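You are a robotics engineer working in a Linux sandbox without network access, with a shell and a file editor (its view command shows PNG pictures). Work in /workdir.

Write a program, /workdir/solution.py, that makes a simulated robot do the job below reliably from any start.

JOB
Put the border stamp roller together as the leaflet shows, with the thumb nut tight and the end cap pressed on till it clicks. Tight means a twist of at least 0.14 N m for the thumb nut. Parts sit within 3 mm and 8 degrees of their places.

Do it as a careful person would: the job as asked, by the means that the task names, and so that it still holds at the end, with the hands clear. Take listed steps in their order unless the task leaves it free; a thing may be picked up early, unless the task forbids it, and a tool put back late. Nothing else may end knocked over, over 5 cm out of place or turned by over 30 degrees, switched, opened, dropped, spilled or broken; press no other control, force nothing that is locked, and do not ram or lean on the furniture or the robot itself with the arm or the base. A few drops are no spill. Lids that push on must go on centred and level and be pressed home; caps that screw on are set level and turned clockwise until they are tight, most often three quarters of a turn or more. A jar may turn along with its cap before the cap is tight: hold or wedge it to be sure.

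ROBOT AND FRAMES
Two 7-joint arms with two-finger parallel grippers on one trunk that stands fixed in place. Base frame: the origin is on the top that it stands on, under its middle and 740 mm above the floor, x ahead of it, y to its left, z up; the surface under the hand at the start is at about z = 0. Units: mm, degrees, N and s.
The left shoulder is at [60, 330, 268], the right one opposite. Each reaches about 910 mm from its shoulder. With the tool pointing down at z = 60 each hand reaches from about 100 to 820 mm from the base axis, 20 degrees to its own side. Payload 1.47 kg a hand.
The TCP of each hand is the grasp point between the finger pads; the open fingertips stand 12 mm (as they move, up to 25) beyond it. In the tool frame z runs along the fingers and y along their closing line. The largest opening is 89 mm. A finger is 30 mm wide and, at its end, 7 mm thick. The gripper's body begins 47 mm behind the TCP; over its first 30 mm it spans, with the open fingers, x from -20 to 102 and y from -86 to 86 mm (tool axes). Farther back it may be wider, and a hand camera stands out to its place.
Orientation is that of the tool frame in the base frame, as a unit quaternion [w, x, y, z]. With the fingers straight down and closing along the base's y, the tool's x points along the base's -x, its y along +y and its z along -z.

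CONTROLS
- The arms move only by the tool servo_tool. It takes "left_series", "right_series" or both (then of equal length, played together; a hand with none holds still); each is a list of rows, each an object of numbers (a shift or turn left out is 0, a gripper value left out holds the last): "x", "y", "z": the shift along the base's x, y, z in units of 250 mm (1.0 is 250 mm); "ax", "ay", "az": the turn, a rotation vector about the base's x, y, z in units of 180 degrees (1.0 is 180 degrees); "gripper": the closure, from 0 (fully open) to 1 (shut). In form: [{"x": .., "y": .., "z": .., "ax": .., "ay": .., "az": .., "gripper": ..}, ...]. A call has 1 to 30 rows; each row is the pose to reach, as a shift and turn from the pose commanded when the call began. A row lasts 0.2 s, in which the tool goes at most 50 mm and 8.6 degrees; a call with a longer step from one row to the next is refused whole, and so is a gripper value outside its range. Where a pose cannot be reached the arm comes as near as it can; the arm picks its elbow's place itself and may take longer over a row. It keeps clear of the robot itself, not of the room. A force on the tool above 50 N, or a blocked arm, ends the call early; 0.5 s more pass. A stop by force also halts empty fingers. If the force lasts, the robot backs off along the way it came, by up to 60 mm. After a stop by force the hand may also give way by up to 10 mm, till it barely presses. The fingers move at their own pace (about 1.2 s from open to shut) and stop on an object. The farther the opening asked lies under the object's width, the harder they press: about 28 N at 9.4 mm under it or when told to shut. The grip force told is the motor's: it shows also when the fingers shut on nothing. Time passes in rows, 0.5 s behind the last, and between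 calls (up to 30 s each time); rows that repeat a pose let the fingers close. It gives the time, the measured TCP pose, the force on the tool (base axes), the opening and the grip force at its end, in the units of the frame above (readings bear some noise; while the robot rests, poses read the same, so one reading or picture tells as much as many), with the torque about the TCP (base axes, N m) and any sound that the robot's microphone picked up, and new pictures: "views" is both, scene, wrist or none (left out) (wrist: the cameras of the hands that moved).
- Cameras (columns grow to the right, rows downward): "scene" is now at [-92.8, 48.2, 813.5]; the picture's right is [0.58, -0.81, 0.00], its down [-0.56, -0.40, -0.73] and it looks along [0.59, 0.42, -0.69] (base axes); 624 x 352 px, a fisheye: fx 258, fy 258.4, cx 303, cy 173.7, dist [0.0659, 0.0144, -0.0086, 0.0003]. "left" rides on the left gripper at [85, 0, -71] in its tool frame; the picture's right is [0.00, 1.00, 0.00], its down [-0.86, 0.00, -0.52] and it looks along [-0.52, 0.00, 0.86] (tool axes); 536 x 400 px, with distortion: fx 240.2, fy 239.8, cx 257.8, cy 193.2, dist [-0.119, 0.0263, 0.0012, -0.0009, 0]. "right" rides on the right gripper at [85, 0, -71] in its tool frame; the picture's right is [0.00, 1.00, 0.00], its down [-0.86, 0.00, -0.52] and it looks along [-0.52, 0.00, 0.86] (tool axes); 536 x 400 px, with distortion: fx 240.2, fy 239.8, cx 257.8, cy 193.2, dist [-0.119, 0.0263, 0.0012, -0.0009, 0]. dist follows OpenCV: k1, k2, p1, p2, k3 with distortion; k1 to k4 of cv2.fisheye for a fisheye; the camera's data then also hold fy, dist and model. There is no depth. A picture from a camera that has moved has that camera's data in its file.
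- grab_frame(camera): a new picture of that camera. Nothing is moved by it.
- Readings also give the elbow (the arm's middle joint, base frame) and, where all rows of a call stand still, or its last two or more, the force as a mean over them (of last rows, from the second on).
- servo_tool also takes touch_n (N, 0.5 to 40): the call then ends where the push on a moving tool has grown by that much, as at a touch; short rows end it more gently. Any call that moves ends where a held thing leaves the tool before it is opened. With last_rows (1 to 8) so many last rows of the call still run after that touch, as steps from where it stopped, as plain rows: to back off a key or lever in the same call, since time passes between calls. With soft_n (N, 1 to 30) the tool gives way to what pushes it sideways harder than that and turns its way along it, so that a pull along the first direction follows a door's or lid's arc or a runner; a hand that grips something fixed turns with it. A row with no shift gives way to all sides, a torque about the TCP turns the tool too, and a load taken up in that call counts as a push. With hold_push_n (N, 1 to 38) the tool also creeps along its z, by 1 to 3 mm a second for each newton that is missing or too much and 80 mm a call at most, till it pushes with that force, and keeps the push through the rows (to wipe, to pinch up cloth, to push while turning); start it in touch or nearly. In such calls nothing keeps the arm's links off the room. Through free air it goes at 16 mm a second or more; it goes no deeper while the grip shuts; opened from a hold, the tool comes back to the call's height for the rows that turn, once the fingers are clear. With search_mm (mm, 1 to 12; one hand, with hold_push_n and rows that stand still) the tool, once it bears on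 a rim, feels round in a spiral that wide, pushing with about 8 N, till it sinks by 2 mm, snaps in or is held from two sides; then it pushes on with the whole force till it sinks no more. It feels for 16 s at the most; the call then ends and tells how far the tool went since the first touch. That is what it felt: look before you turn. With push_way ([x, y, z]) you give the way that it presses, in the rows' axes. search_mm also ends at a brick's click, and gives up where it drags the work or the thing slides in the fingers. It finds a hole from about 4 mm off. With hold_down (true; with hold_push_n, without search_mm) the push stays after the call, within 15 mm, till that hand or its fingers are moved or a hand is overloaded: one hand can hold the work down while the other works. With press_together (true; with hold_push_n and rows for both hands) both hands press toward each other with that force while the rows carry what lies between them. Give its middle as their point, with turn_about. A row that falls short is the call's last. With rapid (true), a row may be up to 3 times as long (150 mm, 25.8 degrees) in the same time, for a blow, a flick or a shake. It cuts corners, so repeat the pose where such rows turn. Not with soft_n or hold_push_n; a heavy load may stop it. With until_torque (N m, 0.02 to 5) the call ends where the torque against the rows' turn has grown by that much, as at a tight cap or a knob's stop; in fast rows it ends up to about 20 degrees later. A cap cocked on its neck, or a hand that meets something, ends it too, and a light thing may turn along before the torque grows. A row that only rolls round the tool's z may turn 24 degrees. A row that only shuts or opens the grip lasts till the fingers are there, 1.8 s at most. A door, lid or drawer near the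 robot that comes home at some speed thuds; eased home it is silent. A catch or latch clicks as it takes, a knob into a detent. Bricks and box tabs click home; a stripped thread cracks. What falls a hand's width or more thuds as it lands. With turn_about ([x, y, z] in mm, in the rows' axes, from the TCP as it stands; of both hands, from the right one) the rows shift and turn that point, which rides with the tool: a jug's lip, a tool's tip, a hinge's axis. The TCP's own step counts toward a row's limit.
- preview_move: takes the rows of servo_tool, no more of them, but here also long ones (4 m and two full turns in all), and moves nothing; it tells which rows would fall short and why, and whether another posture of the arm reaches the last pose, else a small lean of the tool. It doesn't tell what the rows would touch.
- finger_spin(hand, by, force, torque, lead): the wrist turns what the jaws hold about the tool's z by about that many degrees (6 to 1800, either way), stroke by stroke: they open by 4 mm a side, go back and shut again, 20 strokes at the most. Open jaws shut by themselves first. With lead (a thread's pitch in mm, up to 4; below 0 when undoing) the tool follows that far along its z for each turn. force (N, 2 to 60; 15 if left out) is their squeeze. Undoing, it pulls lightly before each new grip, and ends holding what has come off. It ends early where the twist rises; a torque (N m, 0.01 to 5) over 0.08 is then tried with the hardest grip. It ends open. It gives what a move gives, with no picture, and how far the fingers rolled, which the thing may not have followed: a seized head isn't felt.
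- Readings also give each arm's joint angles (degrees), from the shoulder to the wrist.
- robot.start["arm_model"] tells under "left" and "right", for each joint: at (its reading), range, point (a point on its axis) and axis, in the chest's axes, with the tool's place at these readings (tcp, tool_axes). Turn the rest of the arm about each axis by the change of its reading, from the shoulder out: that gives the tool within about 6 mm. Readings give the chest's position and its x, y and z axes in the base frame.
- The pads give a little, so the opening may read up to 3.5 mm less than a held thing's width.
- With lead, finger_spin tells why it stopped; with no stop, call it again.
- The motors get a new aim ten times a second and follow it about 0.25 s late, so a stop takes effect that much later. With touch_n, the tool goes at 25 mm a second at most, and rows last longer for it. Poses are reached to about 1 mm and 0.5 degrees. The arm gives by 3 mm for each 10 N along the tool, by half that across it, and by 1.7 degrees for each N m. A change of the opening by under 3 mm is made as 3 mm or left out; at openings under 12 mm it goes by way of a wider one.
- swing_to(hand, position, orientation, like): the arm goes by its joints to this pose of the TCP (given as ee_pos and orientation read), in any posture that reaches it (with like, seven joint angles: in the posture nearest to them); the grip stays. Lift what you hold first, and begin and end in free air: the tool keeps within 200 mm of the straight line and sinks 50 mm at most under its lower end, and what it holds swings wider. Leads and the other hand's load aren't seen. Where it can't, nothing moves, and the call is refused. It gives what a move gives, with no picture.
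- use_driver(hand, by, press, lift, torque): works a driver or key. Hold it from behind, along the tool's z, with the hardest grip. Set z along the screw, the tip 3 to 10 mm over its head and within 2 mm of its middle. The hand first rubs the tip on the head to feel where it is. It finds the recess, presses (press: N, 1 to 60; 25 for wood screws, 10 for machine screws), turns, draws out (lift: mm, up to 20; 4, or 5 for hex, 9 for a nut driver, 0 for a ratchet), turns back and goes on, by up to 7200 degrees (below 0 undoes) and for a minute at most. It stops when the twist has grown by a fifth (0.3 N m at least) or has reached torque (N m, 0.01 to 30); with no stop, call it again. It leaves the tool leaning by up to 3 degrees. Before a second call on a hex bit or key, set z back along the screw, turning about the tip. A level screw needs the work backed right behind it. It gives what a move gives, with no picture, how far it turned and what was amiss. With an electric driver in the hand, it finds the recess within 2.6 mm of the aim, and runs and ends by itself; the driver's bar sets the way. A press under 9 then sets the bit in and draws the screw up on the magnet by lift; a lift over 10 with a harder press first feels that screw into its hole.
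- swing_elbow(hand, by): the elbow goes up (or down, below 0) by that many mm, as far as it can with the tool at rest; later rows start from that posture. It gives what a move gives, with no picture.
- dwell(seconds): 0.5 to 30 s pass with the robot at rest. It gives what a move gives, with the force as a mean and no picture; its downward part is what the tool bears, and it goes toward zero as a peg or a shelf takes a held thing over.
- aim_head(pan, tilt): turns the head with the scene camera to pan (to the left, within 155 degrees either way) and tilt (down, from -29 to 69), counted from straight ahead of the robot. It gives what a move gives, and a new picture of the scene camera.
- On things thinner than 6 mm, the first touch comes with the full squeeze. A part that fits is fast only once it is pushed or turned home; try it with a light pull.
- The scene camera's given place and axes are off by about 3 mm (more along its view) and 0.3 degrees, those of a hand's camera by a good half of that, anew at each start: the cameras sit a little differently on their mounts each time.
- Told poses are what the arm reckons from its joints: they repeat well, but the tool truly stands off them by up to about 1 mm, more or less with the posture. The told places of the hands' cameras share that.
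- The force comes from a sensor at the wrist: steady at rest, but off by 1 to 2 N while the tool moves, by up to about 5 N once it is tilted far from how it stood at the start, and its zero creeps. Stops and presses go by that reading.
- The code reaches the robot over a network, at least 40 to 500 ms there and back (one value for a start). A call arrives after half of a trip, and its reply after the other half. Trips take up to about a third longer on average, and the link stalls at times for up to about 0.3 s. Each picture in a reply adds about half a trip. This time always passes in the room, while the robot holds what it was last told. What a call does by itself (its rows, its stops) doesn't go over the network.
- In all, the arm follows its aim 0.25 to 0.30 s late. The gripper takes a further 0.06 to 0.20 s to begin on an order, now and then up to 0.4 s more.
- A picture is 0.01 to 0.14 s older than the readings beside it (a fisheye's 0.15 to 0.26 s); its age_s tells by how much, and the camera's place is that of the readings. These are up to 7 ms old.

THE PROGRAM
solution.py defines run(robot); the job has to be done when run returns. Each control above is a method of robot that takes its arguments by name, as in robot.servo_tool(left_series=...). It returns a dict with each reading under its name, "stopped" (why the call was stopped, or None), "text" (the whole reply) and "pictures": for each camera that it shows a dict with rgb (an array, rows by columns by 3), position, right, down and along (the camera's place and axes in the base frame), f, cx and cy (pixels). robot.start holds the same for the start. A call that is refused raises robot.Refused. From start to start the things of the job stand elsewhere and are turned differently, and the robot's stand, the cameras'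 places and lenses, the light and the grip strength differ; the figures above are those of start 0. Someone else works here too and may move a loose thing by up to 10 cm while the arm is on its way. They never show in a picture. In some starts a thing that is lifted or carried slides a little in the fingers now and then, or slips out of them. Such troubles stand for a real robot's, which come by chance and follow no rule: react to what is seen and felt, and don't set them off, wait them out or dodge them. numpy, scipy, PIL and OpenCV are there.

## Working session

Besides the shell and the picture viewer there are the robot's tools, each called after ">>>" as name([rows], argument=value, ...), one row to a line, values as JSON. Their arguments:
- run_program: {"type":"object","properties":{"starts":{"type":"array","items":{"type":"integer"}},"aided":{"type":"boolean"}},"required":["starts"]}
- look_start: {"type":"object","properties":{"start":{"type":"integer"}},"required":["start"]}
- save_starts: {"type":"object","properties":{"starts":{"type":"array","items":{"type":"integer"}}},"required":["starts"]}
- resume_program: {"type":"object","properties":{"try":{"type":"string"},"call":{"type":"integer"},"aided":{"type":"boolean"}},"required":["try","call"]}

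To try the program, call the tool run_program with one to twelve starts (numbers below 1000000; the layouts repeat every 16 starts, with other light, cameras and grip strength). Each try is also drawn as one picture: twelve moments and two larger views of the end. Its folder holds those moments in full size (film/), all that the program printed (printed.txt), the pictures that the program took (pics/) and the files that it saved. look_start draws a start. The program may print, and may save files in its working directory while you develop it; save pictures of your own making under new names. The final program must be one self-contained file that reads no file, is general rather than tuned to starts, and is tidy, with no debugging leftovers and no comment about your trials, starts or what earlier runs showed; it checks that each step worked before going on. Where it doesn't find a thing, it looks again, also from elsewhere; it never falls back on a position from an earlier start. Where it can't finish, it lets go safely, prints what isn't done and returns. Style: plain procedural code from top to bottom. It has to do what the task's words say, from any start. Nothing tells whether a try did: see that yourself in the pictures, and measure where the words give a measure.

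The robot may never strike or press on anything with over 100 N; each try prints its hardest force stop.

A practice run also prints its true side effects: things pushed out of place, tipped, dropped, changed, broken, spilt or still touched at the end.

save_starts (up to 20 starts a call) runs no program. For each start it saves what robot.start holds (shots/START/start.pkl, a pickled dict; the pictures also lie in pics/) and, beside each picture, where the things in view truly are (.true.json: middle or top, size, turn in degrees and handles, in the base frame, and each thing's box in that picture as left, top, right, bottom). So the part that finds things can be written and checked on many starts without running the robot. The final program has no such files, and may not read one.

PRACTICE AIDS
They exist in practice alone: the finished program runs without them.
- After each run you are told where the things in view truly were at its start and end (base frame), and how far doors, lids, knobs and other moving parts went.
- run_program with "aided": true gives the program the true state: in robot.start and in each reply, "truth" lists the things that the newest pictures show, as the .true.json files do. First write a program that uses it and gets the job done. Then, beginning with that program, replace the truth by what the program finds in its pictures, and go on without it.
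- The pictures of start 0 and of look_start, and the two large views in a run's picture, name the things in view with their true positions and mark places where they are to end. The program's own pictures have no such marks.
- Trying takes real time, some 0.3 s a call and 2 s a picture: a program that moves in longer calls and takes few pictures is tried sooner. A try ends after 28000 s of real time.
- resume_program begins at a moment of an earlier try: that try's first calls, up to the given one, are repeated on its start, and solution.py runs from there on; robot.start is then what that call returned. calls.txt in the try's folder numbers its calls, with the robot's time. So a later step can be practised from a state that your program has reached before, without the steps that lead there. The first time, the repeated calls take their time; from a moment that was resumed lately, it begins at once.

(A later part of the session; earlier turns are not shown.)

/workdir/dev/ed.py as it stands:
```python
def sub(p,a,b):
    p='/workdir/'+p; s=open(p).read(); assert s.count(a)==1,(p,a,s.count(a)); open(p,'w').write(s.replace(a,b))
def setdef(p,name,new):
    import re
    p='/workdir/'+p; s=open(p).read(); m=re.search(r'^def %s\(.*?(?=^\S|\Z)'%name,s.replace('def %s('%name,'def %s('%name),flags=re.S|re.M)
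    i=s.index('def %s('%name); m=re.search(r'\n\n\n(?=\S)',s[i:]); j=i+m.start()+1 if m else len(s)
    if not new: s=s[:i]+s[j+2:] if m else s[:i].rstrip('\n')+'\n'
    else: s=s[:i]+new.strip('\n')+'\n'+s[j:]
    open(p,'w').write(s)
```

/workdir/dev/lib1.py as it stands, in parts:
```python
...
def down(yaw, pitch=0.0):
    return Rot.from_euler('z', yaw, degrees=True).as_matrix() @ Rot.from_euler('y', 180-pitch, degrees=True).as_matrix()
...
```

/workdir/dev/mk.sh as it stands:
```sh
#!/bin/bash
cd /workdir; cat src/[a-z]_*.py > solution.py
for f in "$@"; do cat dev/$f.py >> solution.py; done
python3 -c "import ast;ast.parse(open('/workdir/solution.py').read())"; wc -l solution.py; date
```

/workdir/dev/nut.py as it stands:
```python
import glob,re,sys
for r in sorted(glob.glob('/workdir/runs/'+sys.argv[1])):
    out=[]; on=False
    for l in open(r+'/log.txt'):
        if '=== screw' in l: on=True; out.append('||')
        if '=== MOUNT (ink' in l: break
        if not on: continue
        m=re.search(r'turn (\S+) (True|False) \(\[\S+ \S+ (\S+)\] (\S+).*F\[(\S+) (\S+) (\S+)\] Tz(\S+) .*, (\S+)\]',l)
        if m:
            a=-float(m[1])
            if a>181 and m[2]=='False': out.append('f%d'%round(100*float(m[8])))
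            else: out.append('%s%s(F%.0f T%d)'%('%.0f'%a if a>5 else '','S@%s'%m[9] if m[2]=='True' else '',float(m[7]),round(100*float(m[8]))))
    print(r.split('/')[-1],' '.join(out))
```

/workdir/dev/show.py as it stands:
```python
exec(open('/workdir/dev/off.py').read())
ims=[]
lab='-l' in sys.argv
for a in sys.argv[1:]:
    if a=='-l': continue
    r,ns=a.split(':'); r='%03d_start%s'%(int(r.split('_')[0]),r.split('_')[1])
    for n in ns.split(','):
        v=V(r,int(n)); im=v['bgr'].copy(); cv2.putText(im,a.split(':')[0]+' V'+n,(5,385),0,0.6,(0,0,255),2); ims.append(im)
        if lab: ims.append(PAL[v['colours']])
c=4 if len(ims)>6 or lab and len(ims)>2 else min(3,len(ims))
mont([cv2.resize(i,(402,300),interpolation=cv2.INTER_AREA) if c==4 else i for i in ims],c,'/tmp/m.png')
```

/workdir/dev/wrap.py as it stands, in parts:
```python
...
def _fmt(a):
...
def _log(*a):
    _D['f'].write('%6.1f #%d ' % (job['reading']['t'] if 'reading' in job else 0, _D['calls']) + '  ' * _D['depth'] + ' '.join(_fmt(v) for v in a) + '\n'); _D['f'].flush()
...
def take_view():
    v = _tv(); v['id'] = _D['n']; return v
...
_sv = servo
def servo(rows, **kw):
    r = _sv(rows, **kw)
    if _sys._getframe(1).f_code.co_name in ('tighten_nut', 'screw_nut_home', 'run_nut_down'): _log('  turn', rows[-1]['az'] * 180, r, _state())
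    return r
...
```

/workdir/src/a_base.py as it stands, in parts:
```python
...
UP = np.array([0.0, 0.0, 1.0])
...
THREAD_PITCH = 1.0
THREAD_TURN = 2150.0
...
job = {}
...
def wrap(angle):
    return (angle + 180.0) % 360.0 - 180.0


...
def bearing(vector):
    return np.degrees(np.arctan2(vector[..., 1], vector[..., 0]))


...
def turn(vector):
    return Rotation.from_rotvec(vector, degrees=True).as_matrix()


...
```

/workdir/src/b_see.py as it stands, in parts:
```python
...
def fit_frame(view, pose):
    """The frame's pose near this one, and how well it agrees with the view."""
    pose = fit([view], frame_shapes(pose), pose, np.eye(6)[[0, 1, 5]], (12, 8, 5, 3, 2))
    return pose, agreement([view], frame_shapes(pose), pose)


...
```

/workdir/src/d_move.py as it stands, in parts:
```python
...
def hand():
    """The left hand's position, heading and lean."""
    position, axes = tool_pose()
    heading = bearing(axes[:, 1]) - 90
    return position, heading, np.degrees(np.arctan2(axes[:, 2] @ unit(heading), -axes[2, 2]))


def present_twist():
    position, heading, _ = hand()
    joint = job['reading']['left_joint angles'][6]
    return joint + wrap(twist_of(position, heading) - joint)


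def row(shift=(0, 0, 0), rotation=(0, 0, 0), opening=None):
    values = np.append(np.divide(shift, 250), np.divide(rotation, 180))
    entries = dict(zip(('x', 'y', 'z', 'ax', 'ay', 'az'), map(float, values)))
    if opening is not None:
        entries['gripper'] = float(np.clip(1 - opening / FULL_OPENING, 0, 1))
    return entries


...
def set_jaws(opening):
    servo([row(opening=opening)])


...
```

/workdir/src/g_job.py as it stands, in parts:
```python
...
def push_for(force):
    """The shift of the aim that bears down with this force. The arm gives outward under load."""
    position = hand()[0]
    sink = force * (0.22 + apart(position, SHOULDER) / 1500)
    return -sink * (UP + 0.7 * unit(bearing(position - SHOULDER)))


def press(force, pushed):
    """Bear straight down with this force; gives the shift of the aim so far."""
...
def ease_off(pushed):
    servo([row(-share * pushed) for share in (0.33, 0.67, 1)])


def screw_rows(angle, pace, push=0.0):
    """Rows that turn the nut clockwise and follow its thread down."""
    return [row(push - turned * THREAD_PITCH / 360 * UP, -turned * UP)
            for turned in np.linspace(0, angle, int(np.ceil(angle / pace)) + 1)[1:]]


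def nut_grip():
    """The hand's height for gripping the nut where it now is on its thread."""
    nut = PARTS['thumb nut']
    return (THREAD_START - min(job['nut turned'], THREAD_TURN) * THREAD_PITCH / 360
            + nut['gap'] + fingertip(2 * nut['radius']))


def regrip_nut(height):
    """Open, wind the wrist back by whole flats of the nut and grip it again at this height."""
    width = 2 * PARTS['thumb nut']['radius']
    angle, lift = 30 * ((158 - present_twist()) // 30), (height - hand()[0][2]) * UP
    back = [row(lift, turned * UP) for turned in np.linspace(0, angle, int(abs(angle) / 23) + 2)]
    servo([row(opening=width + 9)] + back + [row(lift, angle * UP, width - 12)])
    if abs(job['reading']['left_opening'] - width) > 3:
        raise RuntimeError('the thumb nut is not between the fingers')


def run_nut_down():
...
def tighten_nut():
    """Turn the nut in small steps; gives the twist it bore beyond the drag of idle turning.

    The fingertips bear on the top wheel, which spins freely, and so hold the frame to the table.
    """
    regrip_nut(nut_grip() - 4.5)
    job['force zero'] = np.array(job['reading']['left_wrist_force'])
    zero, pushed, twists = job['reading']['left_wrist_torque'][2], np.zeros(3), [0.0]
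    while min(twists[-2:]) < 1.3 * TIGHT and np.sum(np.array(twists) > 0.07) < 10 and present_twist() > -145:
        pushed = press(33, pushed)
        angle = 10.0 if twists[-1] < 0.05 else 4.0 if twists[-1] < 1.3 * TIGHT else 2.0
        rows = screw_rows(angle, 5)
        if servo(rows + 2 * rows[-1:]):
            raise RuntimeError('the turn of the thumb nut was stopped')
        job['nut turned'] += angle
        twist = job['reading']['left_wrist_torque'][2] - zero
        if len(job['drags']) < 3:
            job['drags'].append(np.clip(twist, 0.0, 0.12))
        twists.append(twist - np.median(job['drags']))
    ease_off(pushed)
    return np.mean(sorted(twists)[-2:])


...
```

```bash
cd /workdir && cat > dev/exp_nut2.py <<'EOF'

def _w(tag):
    r = job['reading']; F = np.array(r['left_wrist_force']) - job['force zero']; T = 1000 * (np.array(r['left_wrist_torque']) - job['tz'])
    M = T + np.cross([0, 0, hand()[0][2]], F); cop = np.array([-M[1], M[0], 0]) / max(F[2], 1); A = job['frame'][1]
    return '%s z%.1f N%.0f side%s cop %d %d T%.2f' % (tag, hand()[0][2], F[2], _fmt((-F @ A)[:2]), *(cop @ A)[:2], T[2] / 1000)
def _fr():
    v = take_view(); old = job['frame']
    best = max((fit_frame(v, (old[0], turn(-a * UP) @ old[1])) for a in range(0, 41, 8)), key=lambda e: e[1])
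    job['frame'] = best[0]
    return 'dyaw %.1f q%.2f dpos %s off %s' % (wrap(bearing(best[0][1][:, 0]) - bearing(old[1][:, 0])), best[1], _fmt((best[0][0] - old[0])[:2]), _fmt((hand()[0] - best[0][0])[:2]))
def run_nut_down():
    k = 0
    while job['nut turned'] < THREAD_TURN - 61:
        regrip_nut(nut_grip())
        job['force zero'] = np.array(job['reading']['left_wrist_force']); job['tz'] = np.array(job['reading']['left_wrist_torque'])
        start = present_twist(); stroke = min(start + 155, THREAD_TURN - 60 - job['nut turned'])
        mode = ['o4', 'o8', 'c8', 'c12', 'h6', 'o0', 'o6'][k % 7]; k += 1
        if mode[0] == 'o':
            push = push_for(int(mode[1:])); _sv([row(push), row(push), *screw_rows(stroke, 23, push)])
        elif mode[0] == 'c':
            push = press(int(mode[1:]), np.zeros(3)); _sv(screw_rows(stroke, 23))
        else:
            z = hand()[0][2]; _sv([row(), row(), row()] + screw_rows(stroke, 23), hold_push_n=6); push = np.zeros(3)
        s = _w(mode); ease_off(push); job['nut turned'] += stroke
        back = 30 * round(wrap(bearing(job['frame'][1][:, 0]) - hand()[1] - 150) / 30 + 5); back = min(max(back, 0), 300)
        rows = [row(rotation=a * UP) for a in np.linspace(0, back, int(back / 23) + 2)]
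        _sv([row(opening=37)] + rows); _log('STROKE', s, _fr())
_tn = tighten_nut
def tighten_nut():
    t = _tn(); regrip_nut(nut_grip() + 1); set_jaws(37)
    back = 30 * round(wrap(bearing(job['frame'][1][:, 0]) - hand()[1] + 180) / 30 - 6); back = min(max(back, -300), -60)
    _sv([row(rotation=a * UP) for a in np.linspace(0, back, int(-back / 23) + 2)]); _log('STROKE tight', _fr())
    set_jaws(16); pushed = np.zeros(3); out = []
    job['force zero'] = np.array(job['reading']['left_wrist_force']); job['tz'] = np.array(job['reading']['left_wrist_torque'])
    for k in range(10):
        pushed = press(17, pushed); _sv([row(rotation=a * UP) for a in (3, 3, 3)]); out.append('%.2f/%.0f' % (job['tz'][2] - job['reading']['left_wrist_torque'][2], hand()[0][2]))
    ease_off(pushed); set_jaws(37); _log('STROKE undo', ' '.join(out), _fr()); raise ValueError('end of test')
def slide_in_hand(view): return 0.0
EOF
dev/mk.sh wrap exp_nut2
```

```text
1597 solution.py
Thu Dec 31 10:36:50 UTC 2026
```

>>> run_program(starts=[3,72,73,74,77], aided=true)

```text
start 3: the program ran to its end; ended at 431 s after 357 calls; force stops 0; side effects: none; picture: runs/024_start3/film.png
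truly, at the start (base frame, mm): roller frame middle [231.0, 255.0, 40.0], turned -125.0 degrees; green stamp wheel middle [423.0, 227.0, 7.0], turned -131.0 degrees; spacer middle [256.0, 109.0, 15.0], turned 175.0 degrees; yellow stamp wheel middle [437.0, 394.0, 7.0], turned -167.0 degrees; spacer middle [249.0, -155.0, 5.0], turned -143.0 degrees; blue stamp wheel middle [462.0, -61.0, 7.0], turned -166.0 degrees; ink roller middle [489.0, 26.0, 31.0], turned 46.0 degrees; thumb nut middle [328.0, 26.0, 19.0], turned 27.0 degrees; end cap middle [330.0, 71.0, 19.0], turned 109.0 degrees; peg board middle [256.0, 60.0, 18.0], turned -101.0 degrees; leaflet middle [633.0, 111.0, 133.0], turned -90.0 degrees; project board middle [337.0, -350.0, 6.0], turned -90.0 degrees
truly, at the end (base frame, mm): roller frame middle [347.0, 267.0, 40.0], turned -113.0 degrees; green stamp wheel middle [312.0, 186.0, 13.0], turned -144.0 degrees; yellow stamp wheel middle [312.0, 185.0, 37.0], turned 110.0 degrees; blue stamp wheel middle [312.0, 185.0, 61.0], turned 125.0 degrees; ink roller middle [489.0, 26.0, 31.0], turned 46.0 degrees; thumb nut middle [313.0, 185.0, 77.0], turned 17.0 degrees; end cap middle [330.0, 71.0, 19.0], turned 109.0 degrees; peg board middle [256.0, 60.0, 18.0], turned -101.0 degrees; leaflet middle [633.0, 111.0, 133.0], turned -90.0 degrees; project board middle [337.0, -350.0, 6.0], turned -90.0 degrees
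Setback: the yellow wheel is no longer where it was.
Setback: the thumb nut is not between the fingers.
DEV CRASH ValueError('end of test')

start 72: the program ran to its end; ended at 511 s after 312 calls; force stops 0; side effects: none; picture: runs/024_start72/film.png
truly, at the start (base frame, mm): roller frame middle [228.0, 182.0, 40.0], turned 4.0 degrees; green stamp wheel middle [452.0, 240.0, 7.0], turned -169.0 degrees; spacer middle [210.0, 104.0, 5.0], turned -82.0 degrees; yellow stamp wheel middle [354.0, 85.0, 7.0], turned 97.0 degrees; spacer middle [391.0, -132.0, 5.0], turned -97.0 degrees; blue stamp wheel middle [446.0, 78.0, 7.0], turned 121.0 degrees; ink roller middle [470.0, -33.0, 31.0], turned 178.0 degrees; thumb nut middle [211.0, -46.0, 9.0], turned -111.0 degrees; end cap middle [195.0, 13.0, 9.0], turned 94.0 degrees; peg board middle [347.0, -50.0, 18.0], turned -90.0 degrees; leaflet middle [606.0, 99.0, 133.0], turned -93.0 degrees; project board middle [337.0, -350.0, 6.0], turned -90.0 degrees
truly, at the end (base frame, mm): roller frame middle [264.0, 275.0, 40.0], turned -6.0 degrees; green stamp wheel middle [353.0, 267.0, 13.0], turned 110.0 degrees; yellow stamp wheel middle [353.0, 266.0, 37.0], turned 100.0 degrees; blue stamp wheel middle [353.0, 266.0, 61.0], turned 66.0 degrees; ink roller middle [470.0, -33.0, 31.0], turned 178.0 degrees; thumb nut middle [353.0, 266.0, 77.0], turned -29.0 degrees; end cap middle [195.0, 13.0, 9.0], turned 94.0 degrees; leaflet middle [606.0, 99.0, 133.0], turned -93.0 degrees; peg board middle [347.0, -50.0, 18.0], turned -90.0 degrees; project board middle [337.0, -350.0, 6.0], turned -90.0 degrees
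DEV CRASH ValueError('end of test')

start 73: the program ran to its end; ended at 394 s after 344 calls; force stops 0; side effects: none; picture: runs/024_start73/film.png
truly, at the start (base frame, mm): roller frame middle [282.0, 213.0, 40.0], turned -154.0 degrees; green stamp wheel middle [180.0, -110.0, 7.0], turned 42.0 degrees; spacer middle [398.0, -65.0, 15.0], turned 135.0 degrees; yellow stamp wheel middle [400.0, 63.0, 7.0], turned 15.0 degrees; spacer middle [484.0, -159.0, 5.0], turned -142.0 degrees; blue stamp wheel middle [295.0, -7.0, 7.0], turned 3.0 degrees; ink roller middle [187.0, -226.0, 31.0], turned -20.0 degrees; thumb nut middle [374.0, -247.0, 9.0], turned -148.0 degrees; end cap middle [489.0, -99.0, 9.0], turned -52.0 degrees; leaflet middle [624.0, 19.0, 133.0], turned -88.0 degrees; peg board middle [344.0, -115.0, 18.0], turned -86.0 degrees; project board middle [337.0, -450.0, 6.0], turned -90.0 degrees
truly, at the end (base frame, mm): roller frame middle [321.0, 181.0, 40.0], turned -150.0 degrees; green stamp wheel middle [243.0, 137.0, 13.0], turned -22.0 degrees; yellow stamp wheel middle [244.0, 137.0, 37.0], turned -36.0 degrees; blue stamp wheel middle [243.0, 137.0, 61.0], turned -97.0 degrees; ink roller middle [187.0, -226.0, 31.0], turned -20.0 degrees; thumb nut middle [244.0, 137.0, 78.0], turned -116.0 degrees; peg board middle [344.0, -115.0, 18.0], turned -86.0 degrees; project board middle [337.0, -450.0, 6.0], turned -90.0 degrees; leaflet middle [624.0, 19.0, 133.0], turned -88.0 degrees
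Setback: the green wheel slipped out of the fingers.
DEV CRASH ValueError('end of test')

start 74: the program ran to its end; ended at 382 s after 306 calls; force stops 0; side effects: none; picture: runs/024_start74/film.png
truly, at the start (base frame, mm): roller frame middle [319.0, 169.0, 40.0], turned -94.0 degrees; green stamp wheel middle [440.0, 224.0, 7.0], turned -146.0 degrees; spacer middle [208.0, -85.0, 5.0], turned 82.0 degrees; yellow stamp wheel middle [285.0, 383.0, 7.0], turned 64.0 degrees; spacer middle [437.0, -77.0, 15.0], turned 75.0 degrees; blue stamp wheel middle [224.0, 53.0, 7.0], turned 7.0 degrees; ink roller middle [404.0, -136.0, 31.0], turned 31.0 degrees; thumb nut middle [396.0, 128.0, 9.0], turned 159.0 degrees; end cap middle [481.0, 25.0, 9.0], turned -86.0 degrees; leaflet middle [631.0, 130.0, 133.0], turned -90.0 degrees; project board middle [337.0, -350.0, 6.0], turned -90.0 degrees; peg board middle [359.0, -37.0, 18.0], turned -90.0 degrees; leaflet middle [631.0, -470.0, 133.0], turned -90.0 degrees
truly, at the end (base frame, mm): roller frame middle [349.0, 157.0, 40.0], turned -114.0 degrees; green stamp wheel middle [313.0, 75.0, 13.0], turned -173.0 degrees; yellow stamp wheel middle [313.0, 75.0, 37.0], turned -11.0 degrees; blue stamp wheel middle [313.0, 75.0, 61.0], turned -96.0 degrees; ink roller middle [404.0, -136.0, 31.0], turned 31.0 degrees; thumb nut middle [313.0, 75.0, 78.0], turned 160.0 degrees; end cap middle [481.0, 25.0, 9.0], turned -86.0 degrees; peg board middle [359.0, -37.0, 18.0], turned -90.0 degrees; leaflet middle [631.0, 130.0, 133.0], turned -90.0 degrees; project board middle [337.0, -350.0, 6.0], turned -90.0 degrees
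DEV CRASH ValueError('end of test')

start 77: the program ran to its end; ended at 411 s after 342 calls; force stops 0; side effects: none; picture: runs/024_start77/film.png
truly, at the start (base frame, mm): roller frame middle [249.0, 573.0, 40.0], turned -36.0 degrees; green stamp wheel middle [438.0, 405.0, 7.0], turned 120.0 degrees; spacer middle [463.0, 200.0, 5.0], turned -178.0 degrees; yellow stamp wheel middle [415.0, 648.0, 7.0], turned -177.0 degrees; spacer middle [308.0, 395.0, 5.0], turned -171.0 degrees; blue stamp wheel middle [441.0, 565.0, 7.0], turned -96.0 degrees; ink roller middle [211.0, 179.0, 31.0], turned -101.0 degrees; thumb nut middle [263.0, 251.0, 19.0], turned -21.0 degrees; end cap middle [365.0, 453.0, 9.0], turned 124.0 degrees; project board middle [337.0, -50.0, 6.0], turned -90.0 degrees; peg board middle [347.0, 250.0, 18.0], turned -90.0 degrees; leaflet middle [631.0, -170.0, 133.0], turned -90.0 degrees; leaflet middle [629.0, 452.0, 133.0], turned -91.0 degrees
truly, at the end (base frame, mm): roller frame middle [258.0, 581.0, 40.0], turned -43.0 degrees; green stamp wheel middle [322.0, 520.0, 13.0], turned 138.0 degrees; yellow stamp wheel middle [323.0, 520.0, 37.0], turned 154.0 degrees; blue stamp wheel middle [323.0, 520.0, 61.0], turned -172.0 degrees; ink roller middle [211.0, 179.0, 31.0], turned -101.0 degrees; thumb nut middle [323.0, 520.0, 78.0], turned 54.0 degrees; end cap middle [365.0, 453.0, 9.0], turned 124.0 degrees; peg board middle [347.0, 250.0, 18.0], turned -90.0 degrees; leaflet middle [629.0, 452.0, 133.0], turned -91.0 degrees
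DEV CRASH ValueError('end of test')
```

```bash
cd /workdir; for r in runs/024_*; do echo $r; grep -h STROKE $r/log.txt | sed 's/.*STROKE//' | cut -c1-150; done; python3 dev/nut.py '024_*' | cut -c1-500
```

```text
runs/024_start3
 o4 z103.7 N3 side[-0.3 -0.8] cop 0 -10 T0.00 dyaw 1.0 q0.83 dpos [1.3 -0.0] off [-1.6 -0.0]
 o8 z103.1 N5 side[1.9 0.0] cop 45 16 T0.01 dyaw -0.6 q0.84 dpos [-0.6 -0.1] off [-1.1 -0.5]
 c8 z101.3 N6 side[0.7 -0.8] cop 18 3 T0.01 dyaw -0.2 q0.80 dpos [-0.1 0.2] off [-0.3 -0.9]
 c12 z100.7 N9 side[-1.2 1.1] cop -15 10 T0.02 dyaw -0.1 q0.79 dpos [-0.1 -0.1] off [-0.7 -0.5]
 h6 z100.9 N4 side[0.9 -0.7] cop 28 0 T0.01 dyaw -5.4 q0.75 dpos [1.1 -0.4] off [-1.3 0.4]
 o0 z99.8 N0 side[0.1 -1.6] cop -16 -146 T0.01 dyaw -1.8 q0.83 dpos [0.2 0.5] off [-1.7 -0.1]
 o6 z98.4 N6 side[-0.3 -3.0] cop -8 -50 T0.02 dyaw -1.8 q0.98 dpos [-1.3 -0.1] off [0.0 -0.0]
 o4 z99.6 N4 side[0.8 0.0] cop 9 22 T0.02 dyaw -0.9 q0.57 dpos [0.1 -0.3] off [-0.5 -0.1]
 tight dyaw -3.9 q0.93 dpos [1.1 0.1] off [-1.4 -0.1]
 undo 0.16/99 0.13/99 0.09/98 0.18/98 0.16/98 0.16/98 0.12/98 0.11/98 0.09/98 0.05/98 dyaw 6.0 q0.43 dpos [-0.8 -1.3] off [-0.2 1.7]
 undo', ' '.join(out), _fr()); raise ValueError('end of test')
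runs/024_start72
 o4 z104.2 N4 side[1.4 -1.1] cop 35 -23 T0.01 dyaw -1.5 q0.79 dpos [-0.8 -1.6] off [1.5 1.7]
 o8 z102.9 N4 side[1.9 -1.3] cop 28 -24 T0.02 dyaw -0.1 q0.81 dpos [0.0 0.5] off [1.1 0.7]
 c8 z102.2 N6 side[3.1 0.4] cop 31 12 T0.01 dyaw -0.0 q0.80 dpos [0.8 0.1] off [0.2 1.0]
 c12 z101.7 N11 side[2.4 2.7] cop 26 13 T0.03 dyaw 0.2 q0.77 dpos [0.0 0.2] off [0.3 1.2]
 h6 z100.9 N4 side[-1.0 1.6] cop -14 38 T0.02 dyaw 0.0 q0.77 dpos [0.7 -0.0] off [-0.4 1.1]
 o0 z100.1 N-0 side[-0.5 0.5] cop -92 23 T0.01 dyaw -8.1 q0.98 dpos [0.2 0.0] off [-0.7 0.5]
 o6 z99.3 N5 side[-1.3 -1.5] cop -11 -27 T0.01 dyaw -1.1 q0.91 dpos [0.2 -0.0] off [-0.6 1.2]
 o4 z99.9 N4 side[0.9 -1.6] cop 61 -35 T0.02 dyaw -0.1 q0.80 dpos [-0.5 -0.5] off [-0.2 1.7]
 tight dyaw -0.3 q0.93 dpos [0.2 1.0] off [-0.3 0.1]
 undo 0.07/100 -0.01/99 0.10/99 0.19/99 0.21/99 0.15/99 0.17/99 0.17/99 0.15/99 0.14/99 dyaw 3.3 q0.41 dpos [2.3 -0.7] off [-2.7 1.5]
 undo', ' '.join(out), _fr()); raise ValueError('end of test')
runs/024_start73
 o4 z103.6 N5 side[1.9 -2.4] cop 44 -41 T0.01 dyaw -1.3 q0.97 dpos [-1.0 -0.9] off [0.7 0.6]
 o8 z102.8 N8 side[-0.8 -3.7] cop -10 -27 T0.03 dyaw -2.3 q0.95 dpos [0.4 0.5] off [-0.2 0.5]
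 c8 z102.1 N5 side[0.1 -0.1] cop 2 17 T0.01 dyaw -0.7 q1.00 dpos [-0.5 -0.1] off [0.1 0.2]
 c12 z100.4 N10 side[2.5 -1.1] cop 15 -3 T0.00 dyaw 0.1 q0.99 dpos [1.3 -0.5] off [-0.8 0.8]
 h6 z100.2 N4 side[0.4 -3.1] cop -7 -75 T0.05 dyaw -3.6 q0.98 dpos [-1.1 1.1] off [0.1 0.2]
 o0 z100.0 N-0 side[-0.8 -0.8] cop -148 -73 T0.01 dyaw -2.6 q0.95 dpos [-0.9 0.3] off [0.9 -0.1]
 o6 z99.0 N5 side[-0.5 -1.9] cop -12 -17 T0.01 dyaw -1.1 q0.95 dpos [0.8 -0.9] off [0.5 0.9]
 tight dyaw -12.7 q0.97 dpos [-1.0 0.5] off [1.4 0.1]
 undo 0.12/99 0.10/98 0.15/98 0.15/98 0.17/98 0.15/98 0.12/98 0.10/98 0.06/98 0.04/98 dyaw -1.7 q0.42 dpos [0.8 0.1] off [0.9 -0.0]
 undo', ' '.join(out), _fr()); raise ValueError('end of test')
runs/024_start74
 o4 z103.9 N5 side[0.2 -1.1] cop -2 -22 T0.02 dyaw -5.5 q0.74 dpos [-2.0 -0.2] off [1.8 0.1]
 o8 z103.1 N5 side[0.3 1.3] cop -6 29 T0.01 dyaw -4.0 q0.98 dpos [0.7 -0.4] off [0.9 0.7]
 c8 z102.3 N5 side[1.0 2.0] cop -1 53 T0.00 dyaw -0.1 q0.98 dpos [0.9 0.4] off [-0.0 -0.1]
 c12 z100.9 N8 side[0.5 2.5] cop 11 26 T0.03 dyaw -0.6 q0.98 dpos [-0.4 0.0] off [0.3 0.0]
 h6 z100.2 N8 side[1.0 -2.0] cop -10 -26 T0.03 dyaw -6.1 q0.97 dpos [1.2 -2.3] off [-0.5 2.7]
 o0 z99.1 N0 side[-0.7 -1.0] cop -62 -1 T0.01 dyaw -1.9 q0.96 dpos [1.4 0.9] off [-2.2 0.9]
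 o6 z99.1 N6 side[-0.2 -3.1] cop -14 -33 T0.02 dyaw -1.9 q0.96 dpos [-0.8 0.7] off [-1.6 0.4]
 o4 z99.0 N4 side[0.8 -0.2] cop 5 15 T0.03 dyaw -0.8 q0.93 dpos [-0.8 0.5] off [-0.6 0.4]
 tight dyaw -1.0 q0.94 dpos [0.7 -1.9] off [-1.1 2.5]
 undo 0.16/99 0.21/98 0.18/98 0.16/98 0.15/98 0.13/98 0.09/98 0.07/98 0.05/98 0.02/98 dyaw 2.2 q0.60 dpos [-0.5 -1.6] off [-0.3 3.2]
 undo', ' '.join(out), _fr()); raise ValueError('end of test')
runs/024_start77
 o4 z103.6 N6 side[-0.4 -2.2] cop -1 -30 T0.01 dyaw 0.5 q0.83 dpos [-0.0 1.2] off [0.0 -0.8]
 o8 z103.2 N6 side[0.5 -0.3] cop 5 1 T0.01 dyaw -0.8 q0.81 dpos [-0.1 0.1] off [0.1 -0.4]
 c8 z101.8 N8 side[-0.2 0.5] cop 8 13 T0.02 dyaw -0.1 q0.92 dpos [0.4 0.3] off [0.0 -0.2]
 c12 z100.7 N9 side[1.7 -0.5] cop 24 -4 T0.01 dyaw -1.5 q0.84 dpos [-0.3 -0.5] off [0.1 -0.6]
 h6 z100.4 N7 side[-1.4 -3.4] cop -8 -33 T0.02 dyaw 0.5 q0.75 dpos [0.6 0.6] off [-0.7 -1.1]
 o0 z100.0 N-0 side[-0.5 -0.4] cop -14 1 T0.02 dyaw -1.1 q0.77 dpos [-0.6 -0.2] off [-0.3 -0.7]
 o6 z98.7 N4 side[-0.5 0.3] cop 0 22 T0.02 dyaw -0.9 q0.61 dpos [-0.4 -0.4] off [0.7 -0.5]
 tight dyaw -6.6 q0.85 dpos [0.2 0.5] off [0.2 -0.4]
 undo 0.16/99 0.21/99 0.17/99 0.13/99 0.12/98 0.10/98 0.07/98 0.05/98 0.02/98 0.03/98 dyaw 2.4 q0.27 dpos [0.1 -0.4] off [0.4 0.1]
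 undo', ' '.join(out), _fr()); raise ValueError('end of test')
024_start3 || || 10(F32 T3) 10(F32 T2) 10(F31 T4) 10(F31 T4) 10(F31 T3) 10(F31 T8) (F31 T12) (F31 T12) (F31 T9) (F31 T13) (F31 T20) (F32 T20) (F34 T23) (F32 T24)
024_start72 || 10(F35 T4) 10(F35 T4) 10(F35 T6) 10(F35 T4) 10(F35 T6) 10(F35 T16) (F35 T20) (F35 T22) (F35 T27) (F35 T26)
024_start73 || 10(F34 T4) 10(F33 T4) 10(F33 T3) 10(F32 T4) 10(F32 T4) 10(F31 T3) 10(F31 T9) (F31 T12) (F31 T16) (F31 T17) (F32 T18) (F32 T20) (F32 T23) (F32 T24)
024_start74 || 10(F35 T5) 10(F36 T4) 10(F37 T5) 10(F36 T5) 10(F37 T5) 10(F37 T5) 10(F36 T6) 10(F37 T15) (F37 T18) (F37 T22) (F37 T27) (F38 T26)
024_start77 || 10(F32 T4) 10(F32 T4) 10(F32 T3) 10(F32 T4) 10(F32 T4) 10(F32 T7) 10(F32 T15) (F30 T19) (F35 T22) (F34 T24) (F34 T26)
```

```bash
cd /workdir && cat > /tmp/e6.py <<'EOF'
exec(open('dev/ed.py').read())
G='src/g_job.py'
setdef(G,'screw_rows','''
def screw_rows(angle, pace):
    """Rows that turn the nut clockwise and follow its thread down."""
    return [row(-turned * THREAD_PITCH / 360 * UP, -turned * UP)
            for turned in np.linspace(0, angle, int(np.ceil(angle / pace)) + 1)[1:]]
''')
setdef(G,'run_nut_down','''
def run_nut_down():
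    """Spin the nut to just short of its seat; a light push keeps the frame from turning along."""
    while job['nut turned'] < THREAD_TURN - 75:
        regrip_nut(nut_grip())
        start, pushed = present_twist(), press(11, np.zeros(3))
        stroke = min(start + 155, THREAD_TURN - 60 - job['nut turned'])
        if servo(screw_rows(stroke, 23), until_torque=0.12):
            job['nut turned'] += start - present_twist()
            return
        job['nut turned'] += stroke
        ease_off(pushed)
''')
sub(G,"""        raise RuntimeError('the thumb nut is not between the fingers')
""","""        raise RuntimeError('the thumb nut is not between the fingers')
    job['force zero'] = np.array(job['reading']['left_wrist_force'])
""")
sub(G,"""    regrip_nut(nut_grip() - 4.5)
    job['force zero'] = np.array(job['reading']['left_wrist_force'])
""","""    regrip_nut(nut_grip() - 4.5)
""")
sub(G,"press(33, pushed)","press(35, pushed)")
EOF
python3 /tmp/e6.py
for r in runs/01[89]_*; do echo -n "${r:14}: "; grep -h "slide_in_hand\|close_on" $r/log.txt | awk '/close_on/{match($0,/close_on \(./); n=substr($0,RSTART+10,1)} /slide_in/{v=$NF; if(v>1.0) printf "%s%s=%s ", n,$4,v}'; echo; done | tr '\n' ';'; echo
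S='s/J\[/\[/; s/R<x[-0-9.]* /R</g'
echo 69; grep -B4 "met something" runs/019_start69/log.txt | grep "plan_grip\|touch-glide\|fit_part" | sed "$S" | cut -c8-230 | head -9
echo 78; grep -B3 -m2 "cannot reach" runs/019_start78/log.txt | sed "$S"| cut -c8-420; echo 76;  grep -B2 -m1 "cannot reach" runs/019_start76/log.txt | sed "$S"| cut -c8-420
```

```text
0: ;1: e(V63)=1.16 ;3: t(V48)=1.22 ;6: ;66: s(V22)=7.14 ;68: ;69: b(V42)=1.05 ;71: ;72: ;73: g(V22)=1.50 e(V73)=1.78 ;74: s(V22)=7.40 s(V33)=7.62 s(V39)=6.98 s(V45)=7.35 ;75: s(V22)=7.70 s(V28)=7.56 s(V34)=7.67 ;76: g(V17)=1.15 e(V71)=1.26 ;77: ;78: ;79: ;
69
#356 fit_part ((V56 V57) ink roller [270.3 520.7 35.3])  -> (([267.7 520.5 31.0] R<t0@0>) 0.99)  T[268, 520, 31] y-122 t0 
#356 plan_grip (ink roller ([267.7 520.5 31.0] R<t0@0>) V56)  -> {cost=0.00 position=[267.7 520.5 57.8] heading=-0.57 lean=0 put_lean=0.00 room=12 plain=True}   
#362 touch-glide [267.7 520.5 57.8] True  ([267.5 520.6 71.6] -0.80 -0.12) F[-0.1 0.2 0.3] Tz0.00 w40.0 [-65, -21, 26, 166, 16, 34, 126]
#373 fit_part ((V60 V61) ink roller [269.3 520.4 37.2])  -> (([267.9 520.6 31.0] R<t0@0>) 0.98)  T[268, 520, 31] y-122 t0 
#373 plan_grip (ink roller ([267.9 520.6 31.0] R<t0@0>) V60)  -> {cost=11.53 position=[267.9 520.6 57.8] heading=209.90 lean=0 put_lean=0.00 room=12 plain=True}   
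#379 touch-glide [267.9 520.6 57.8] True  ([267.3 520.1 69.0] -149.98 -0.22) F[0.1 0.1 0.3] Tz0.00 w39.5 [-37, -19, -7, 166, -4, 33, -10]
#431 fit_part ((V70 V71) ink roller [264.4 520.7 36.7])  -> (([266.9 521.7 31.0] R<t0@0>) 0.89)  T[267, 522, 31] y-121 t0 
#431 plan_grip (ink roller ([266.9 521.7 31.0] R<t0@0>) V70)  -> {cost=3.16 position=[266.9 521.7 57.8] heading=149.64 lean=0 put_lean=0.00 room=12 plain=True}   
#437 touch-glide [266.9 521.7 57.8] True  ([266.8 522.1 72.2] -210.16 -0.24) F[-0.4 -0.3 1.2] Tz0.01 w40.0 [-22, -21, -25, 166, -15, 34, -62]
78
#146 fit_part ((V33 V34) spacer [150.2 241.0 9.1])  -> (([150.4 240.8 5.0] R<t0@0>) 0.98)  T[320, 519, 25] y-177 t0 T[151, 241, 5] y44 t0 
#146 plan_grip (spacer ([150.4 240.8 5.0] R<t0@0>) V33)  -> {cost=36.09 position=[153.5 241.9 31.1] heading=200.93 lean=32 put_lean=32.00 room=12 plain=False}   
#147 PREVIEW 9 left hand would fall short: row 4, 5, 6, 7, 8, 9 (row 4: joint 2, 4 at its end (1 is at the shoulder); short by 19.0 mm and 5.0 degrees; no clear posture reaches the last pose from here; it does with the tool turned by [24.0, 9.0, -16.0] degrees about the base axes)
#147 PRINT Setback: the arm cannot reach its aim. ([225.6 163.1 122.3] -129.07 0.41) F[0.4 0.2 0.3] Tz-0.01 w88.8 [1, -57, 47, 167, 43, 66, 62]

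#157 fit_part ((V36 V37) spacer [150.7 241.1 10.1])  -> (([150.6 241.0 5.0] R<t0@0>) 0.99)  T[320, 519, 25] y-177 t0 T[151, 241, 5] y44 t0 
#157 plan_grip (spacer ([150.6 241.0 5.0] R<t0@0>) V36)  -> {cost=36.67 position=[153.8 240.5 31.1] heading=170.93 lean=32 put_lean=32.00 room=12 plain=False}   
#158 PREVIEW 12 left hand would fall short: row 6, 7, 8 (row 6: joint 2, 4 at its end (1 is at the shoulder); short by 4.0 mm and 2.0 degrees; another posture of the arm reaches the last pose)
#158 PRINT Setback: the arm cannot reach its aim. ([226.9 165.0 121.7] -129.07 0.00) F[-0.1 0.0 0.3] Tz-0.01 w88.8 [-2, -60, 50, 167, 46, 68, 60]
76
#304 === MOUNT (ink roller 41.50 40.00 6.00)
#305 PREVIEW 9 left hand would fall short: row 1, 2, 3, 4, 5, 6, 7, 8, 9 (row 1: the arm would meet the robot's body; short by 40.0 mm and 5.0 degrees; another posture of the arm reaches the last pose)
#305 PRINT Setback: the arm cannot reach its aim. ([260.6 134.8 128.0] 4.36 0.23) F[-0.3 -0.1 0.6] Tz-0.01 w37.2 [-31, -83, 66, 156, 66, 93, 175]
```

```bash
cd /workdir && S='s/J\[/\[/; s/R<x[-0-9.]* /R</g'; for s in 75 77 73; do echo == $s; grep -B3 -A4 -m1 "not plain" runs/019_start$s/log.txt | sed "$S"| cut -c8-200; done
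```

```text
== 75
#252 is_mounted ((spacer 0.00 58.00 44.00))  -> True  T[245, 30, 25] y-83 t0 T[245, 30, 49] y96 t0 
#252 === MOUNT (blue wheel 0.00 60.00 54.00)
#255 ! swing_to [] [22, -38, -2, 141, -1, 76, -38]
#261 PRINT Setback: the blue wheel is not plain to see where it was expected. ([384.9 54.0 121.7] -249.32 -0.29) F[0.1 0.2 -0.3] Tz-0.01 w88.8 [31, 1, 10, 135, 0, 44, -29]
#265 recover ()  -> None   
#265 === MOUNT (blue wheel 0.00 60.00 54.00)
#271 fit_part ((V58 V59) blue wheel [385.8 50.9 12.8])  -> (([386.2 51.8 7.0] R<t0@0>) 0.99)  T[386, 53, 7] y149 t0 
#271 plan_grip (blue wheel ([386.2 51.8 7.0] R<t0@0>) V58)  -> {cost=0.00 position=[386.2 51.8 24.3] heading=71.20 lean=0 put_lean=0.00 room=12 plain=True}   
== 77
#2   PREVIEW 16 every row is in reach
#26 survey ()  -> None   
#32 fit_part ((V9 V10) green wheel [438.1 404.0 13.4])  -> (([436.9 403.6 7.0] R<t0@0>) 0.95)  T[438, 405, 7] y120 t0 
#42 PRINT Setback: the green wheel is not plain to see where it was expected. ([438.0 404.0 141.1] -258.72 0.09) F[0.3 0.0 0.2] Tz0.01 w88.8 [-9, -9, -2, 142, -1, 47, -89]
#46 recover ()  -> None   
#52 fit_part ((V15 V16) green wheel [445.3 465.3 14.4])  -> (([444.2 466.5 7.0] R<t0@0>) 0.90)  T[446, 467, 7] y120 t0 
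#62 mount [-1.43 -0.3   0.26  0.03  0.09 -0.05]
#62 === MOUNT (green wheel 0.00 58.00 6.00)
== 73
#437 === screw_nut_home
#441 fit_frame (V58 ([242.5 137.5 0.0] R<t0@0>))  -> (([236.3 143.9 0.0] R<t0@0>) 0.39)  T[160, 100, 40] y29 t0ax[237.8 143.1] 
#444 fit_frame (V59 ([296.0 157.4 0.0] R<t0@0>))  -> (([276.6 146.9 0.0] R<t0@0>) 0.09)  T[160, 100, 40] y29 t0ax[237.8 143.1] 
#444 PRINT Setback: the frame is not plain to see where it was expected. ([293.8 190.1 172.3] 46.41 0.17) F[0.0 -0.2 0.5] Tz0.01 w88.8 [70, -46, -37, 158, -29, 65, -78]
#448 recover ()  -> None   
#448 === screw_nut_home
#451 fit_frame (V61 ([250.9 142.6 0.0] R<t0@0>))  -> (([237.0 143.8 0.0] R<t0@0>) 0.94)  T[160, 100, 40] y29 t0ax[237.8 143.1] 
#454 fit_frame (V62 ([237.0 143.8 0.0] R<t0@0>))  -> (([237.9 144.3 0.0] R<t0@0>) 0.83)  T[160, 100, 40] y29 t0ax[237.8 143.1] 
```

```bash
cd /workdir/dev && python3 show.py -l 19_75:55,56 19_73:58,59
```

```text
(no output)
```

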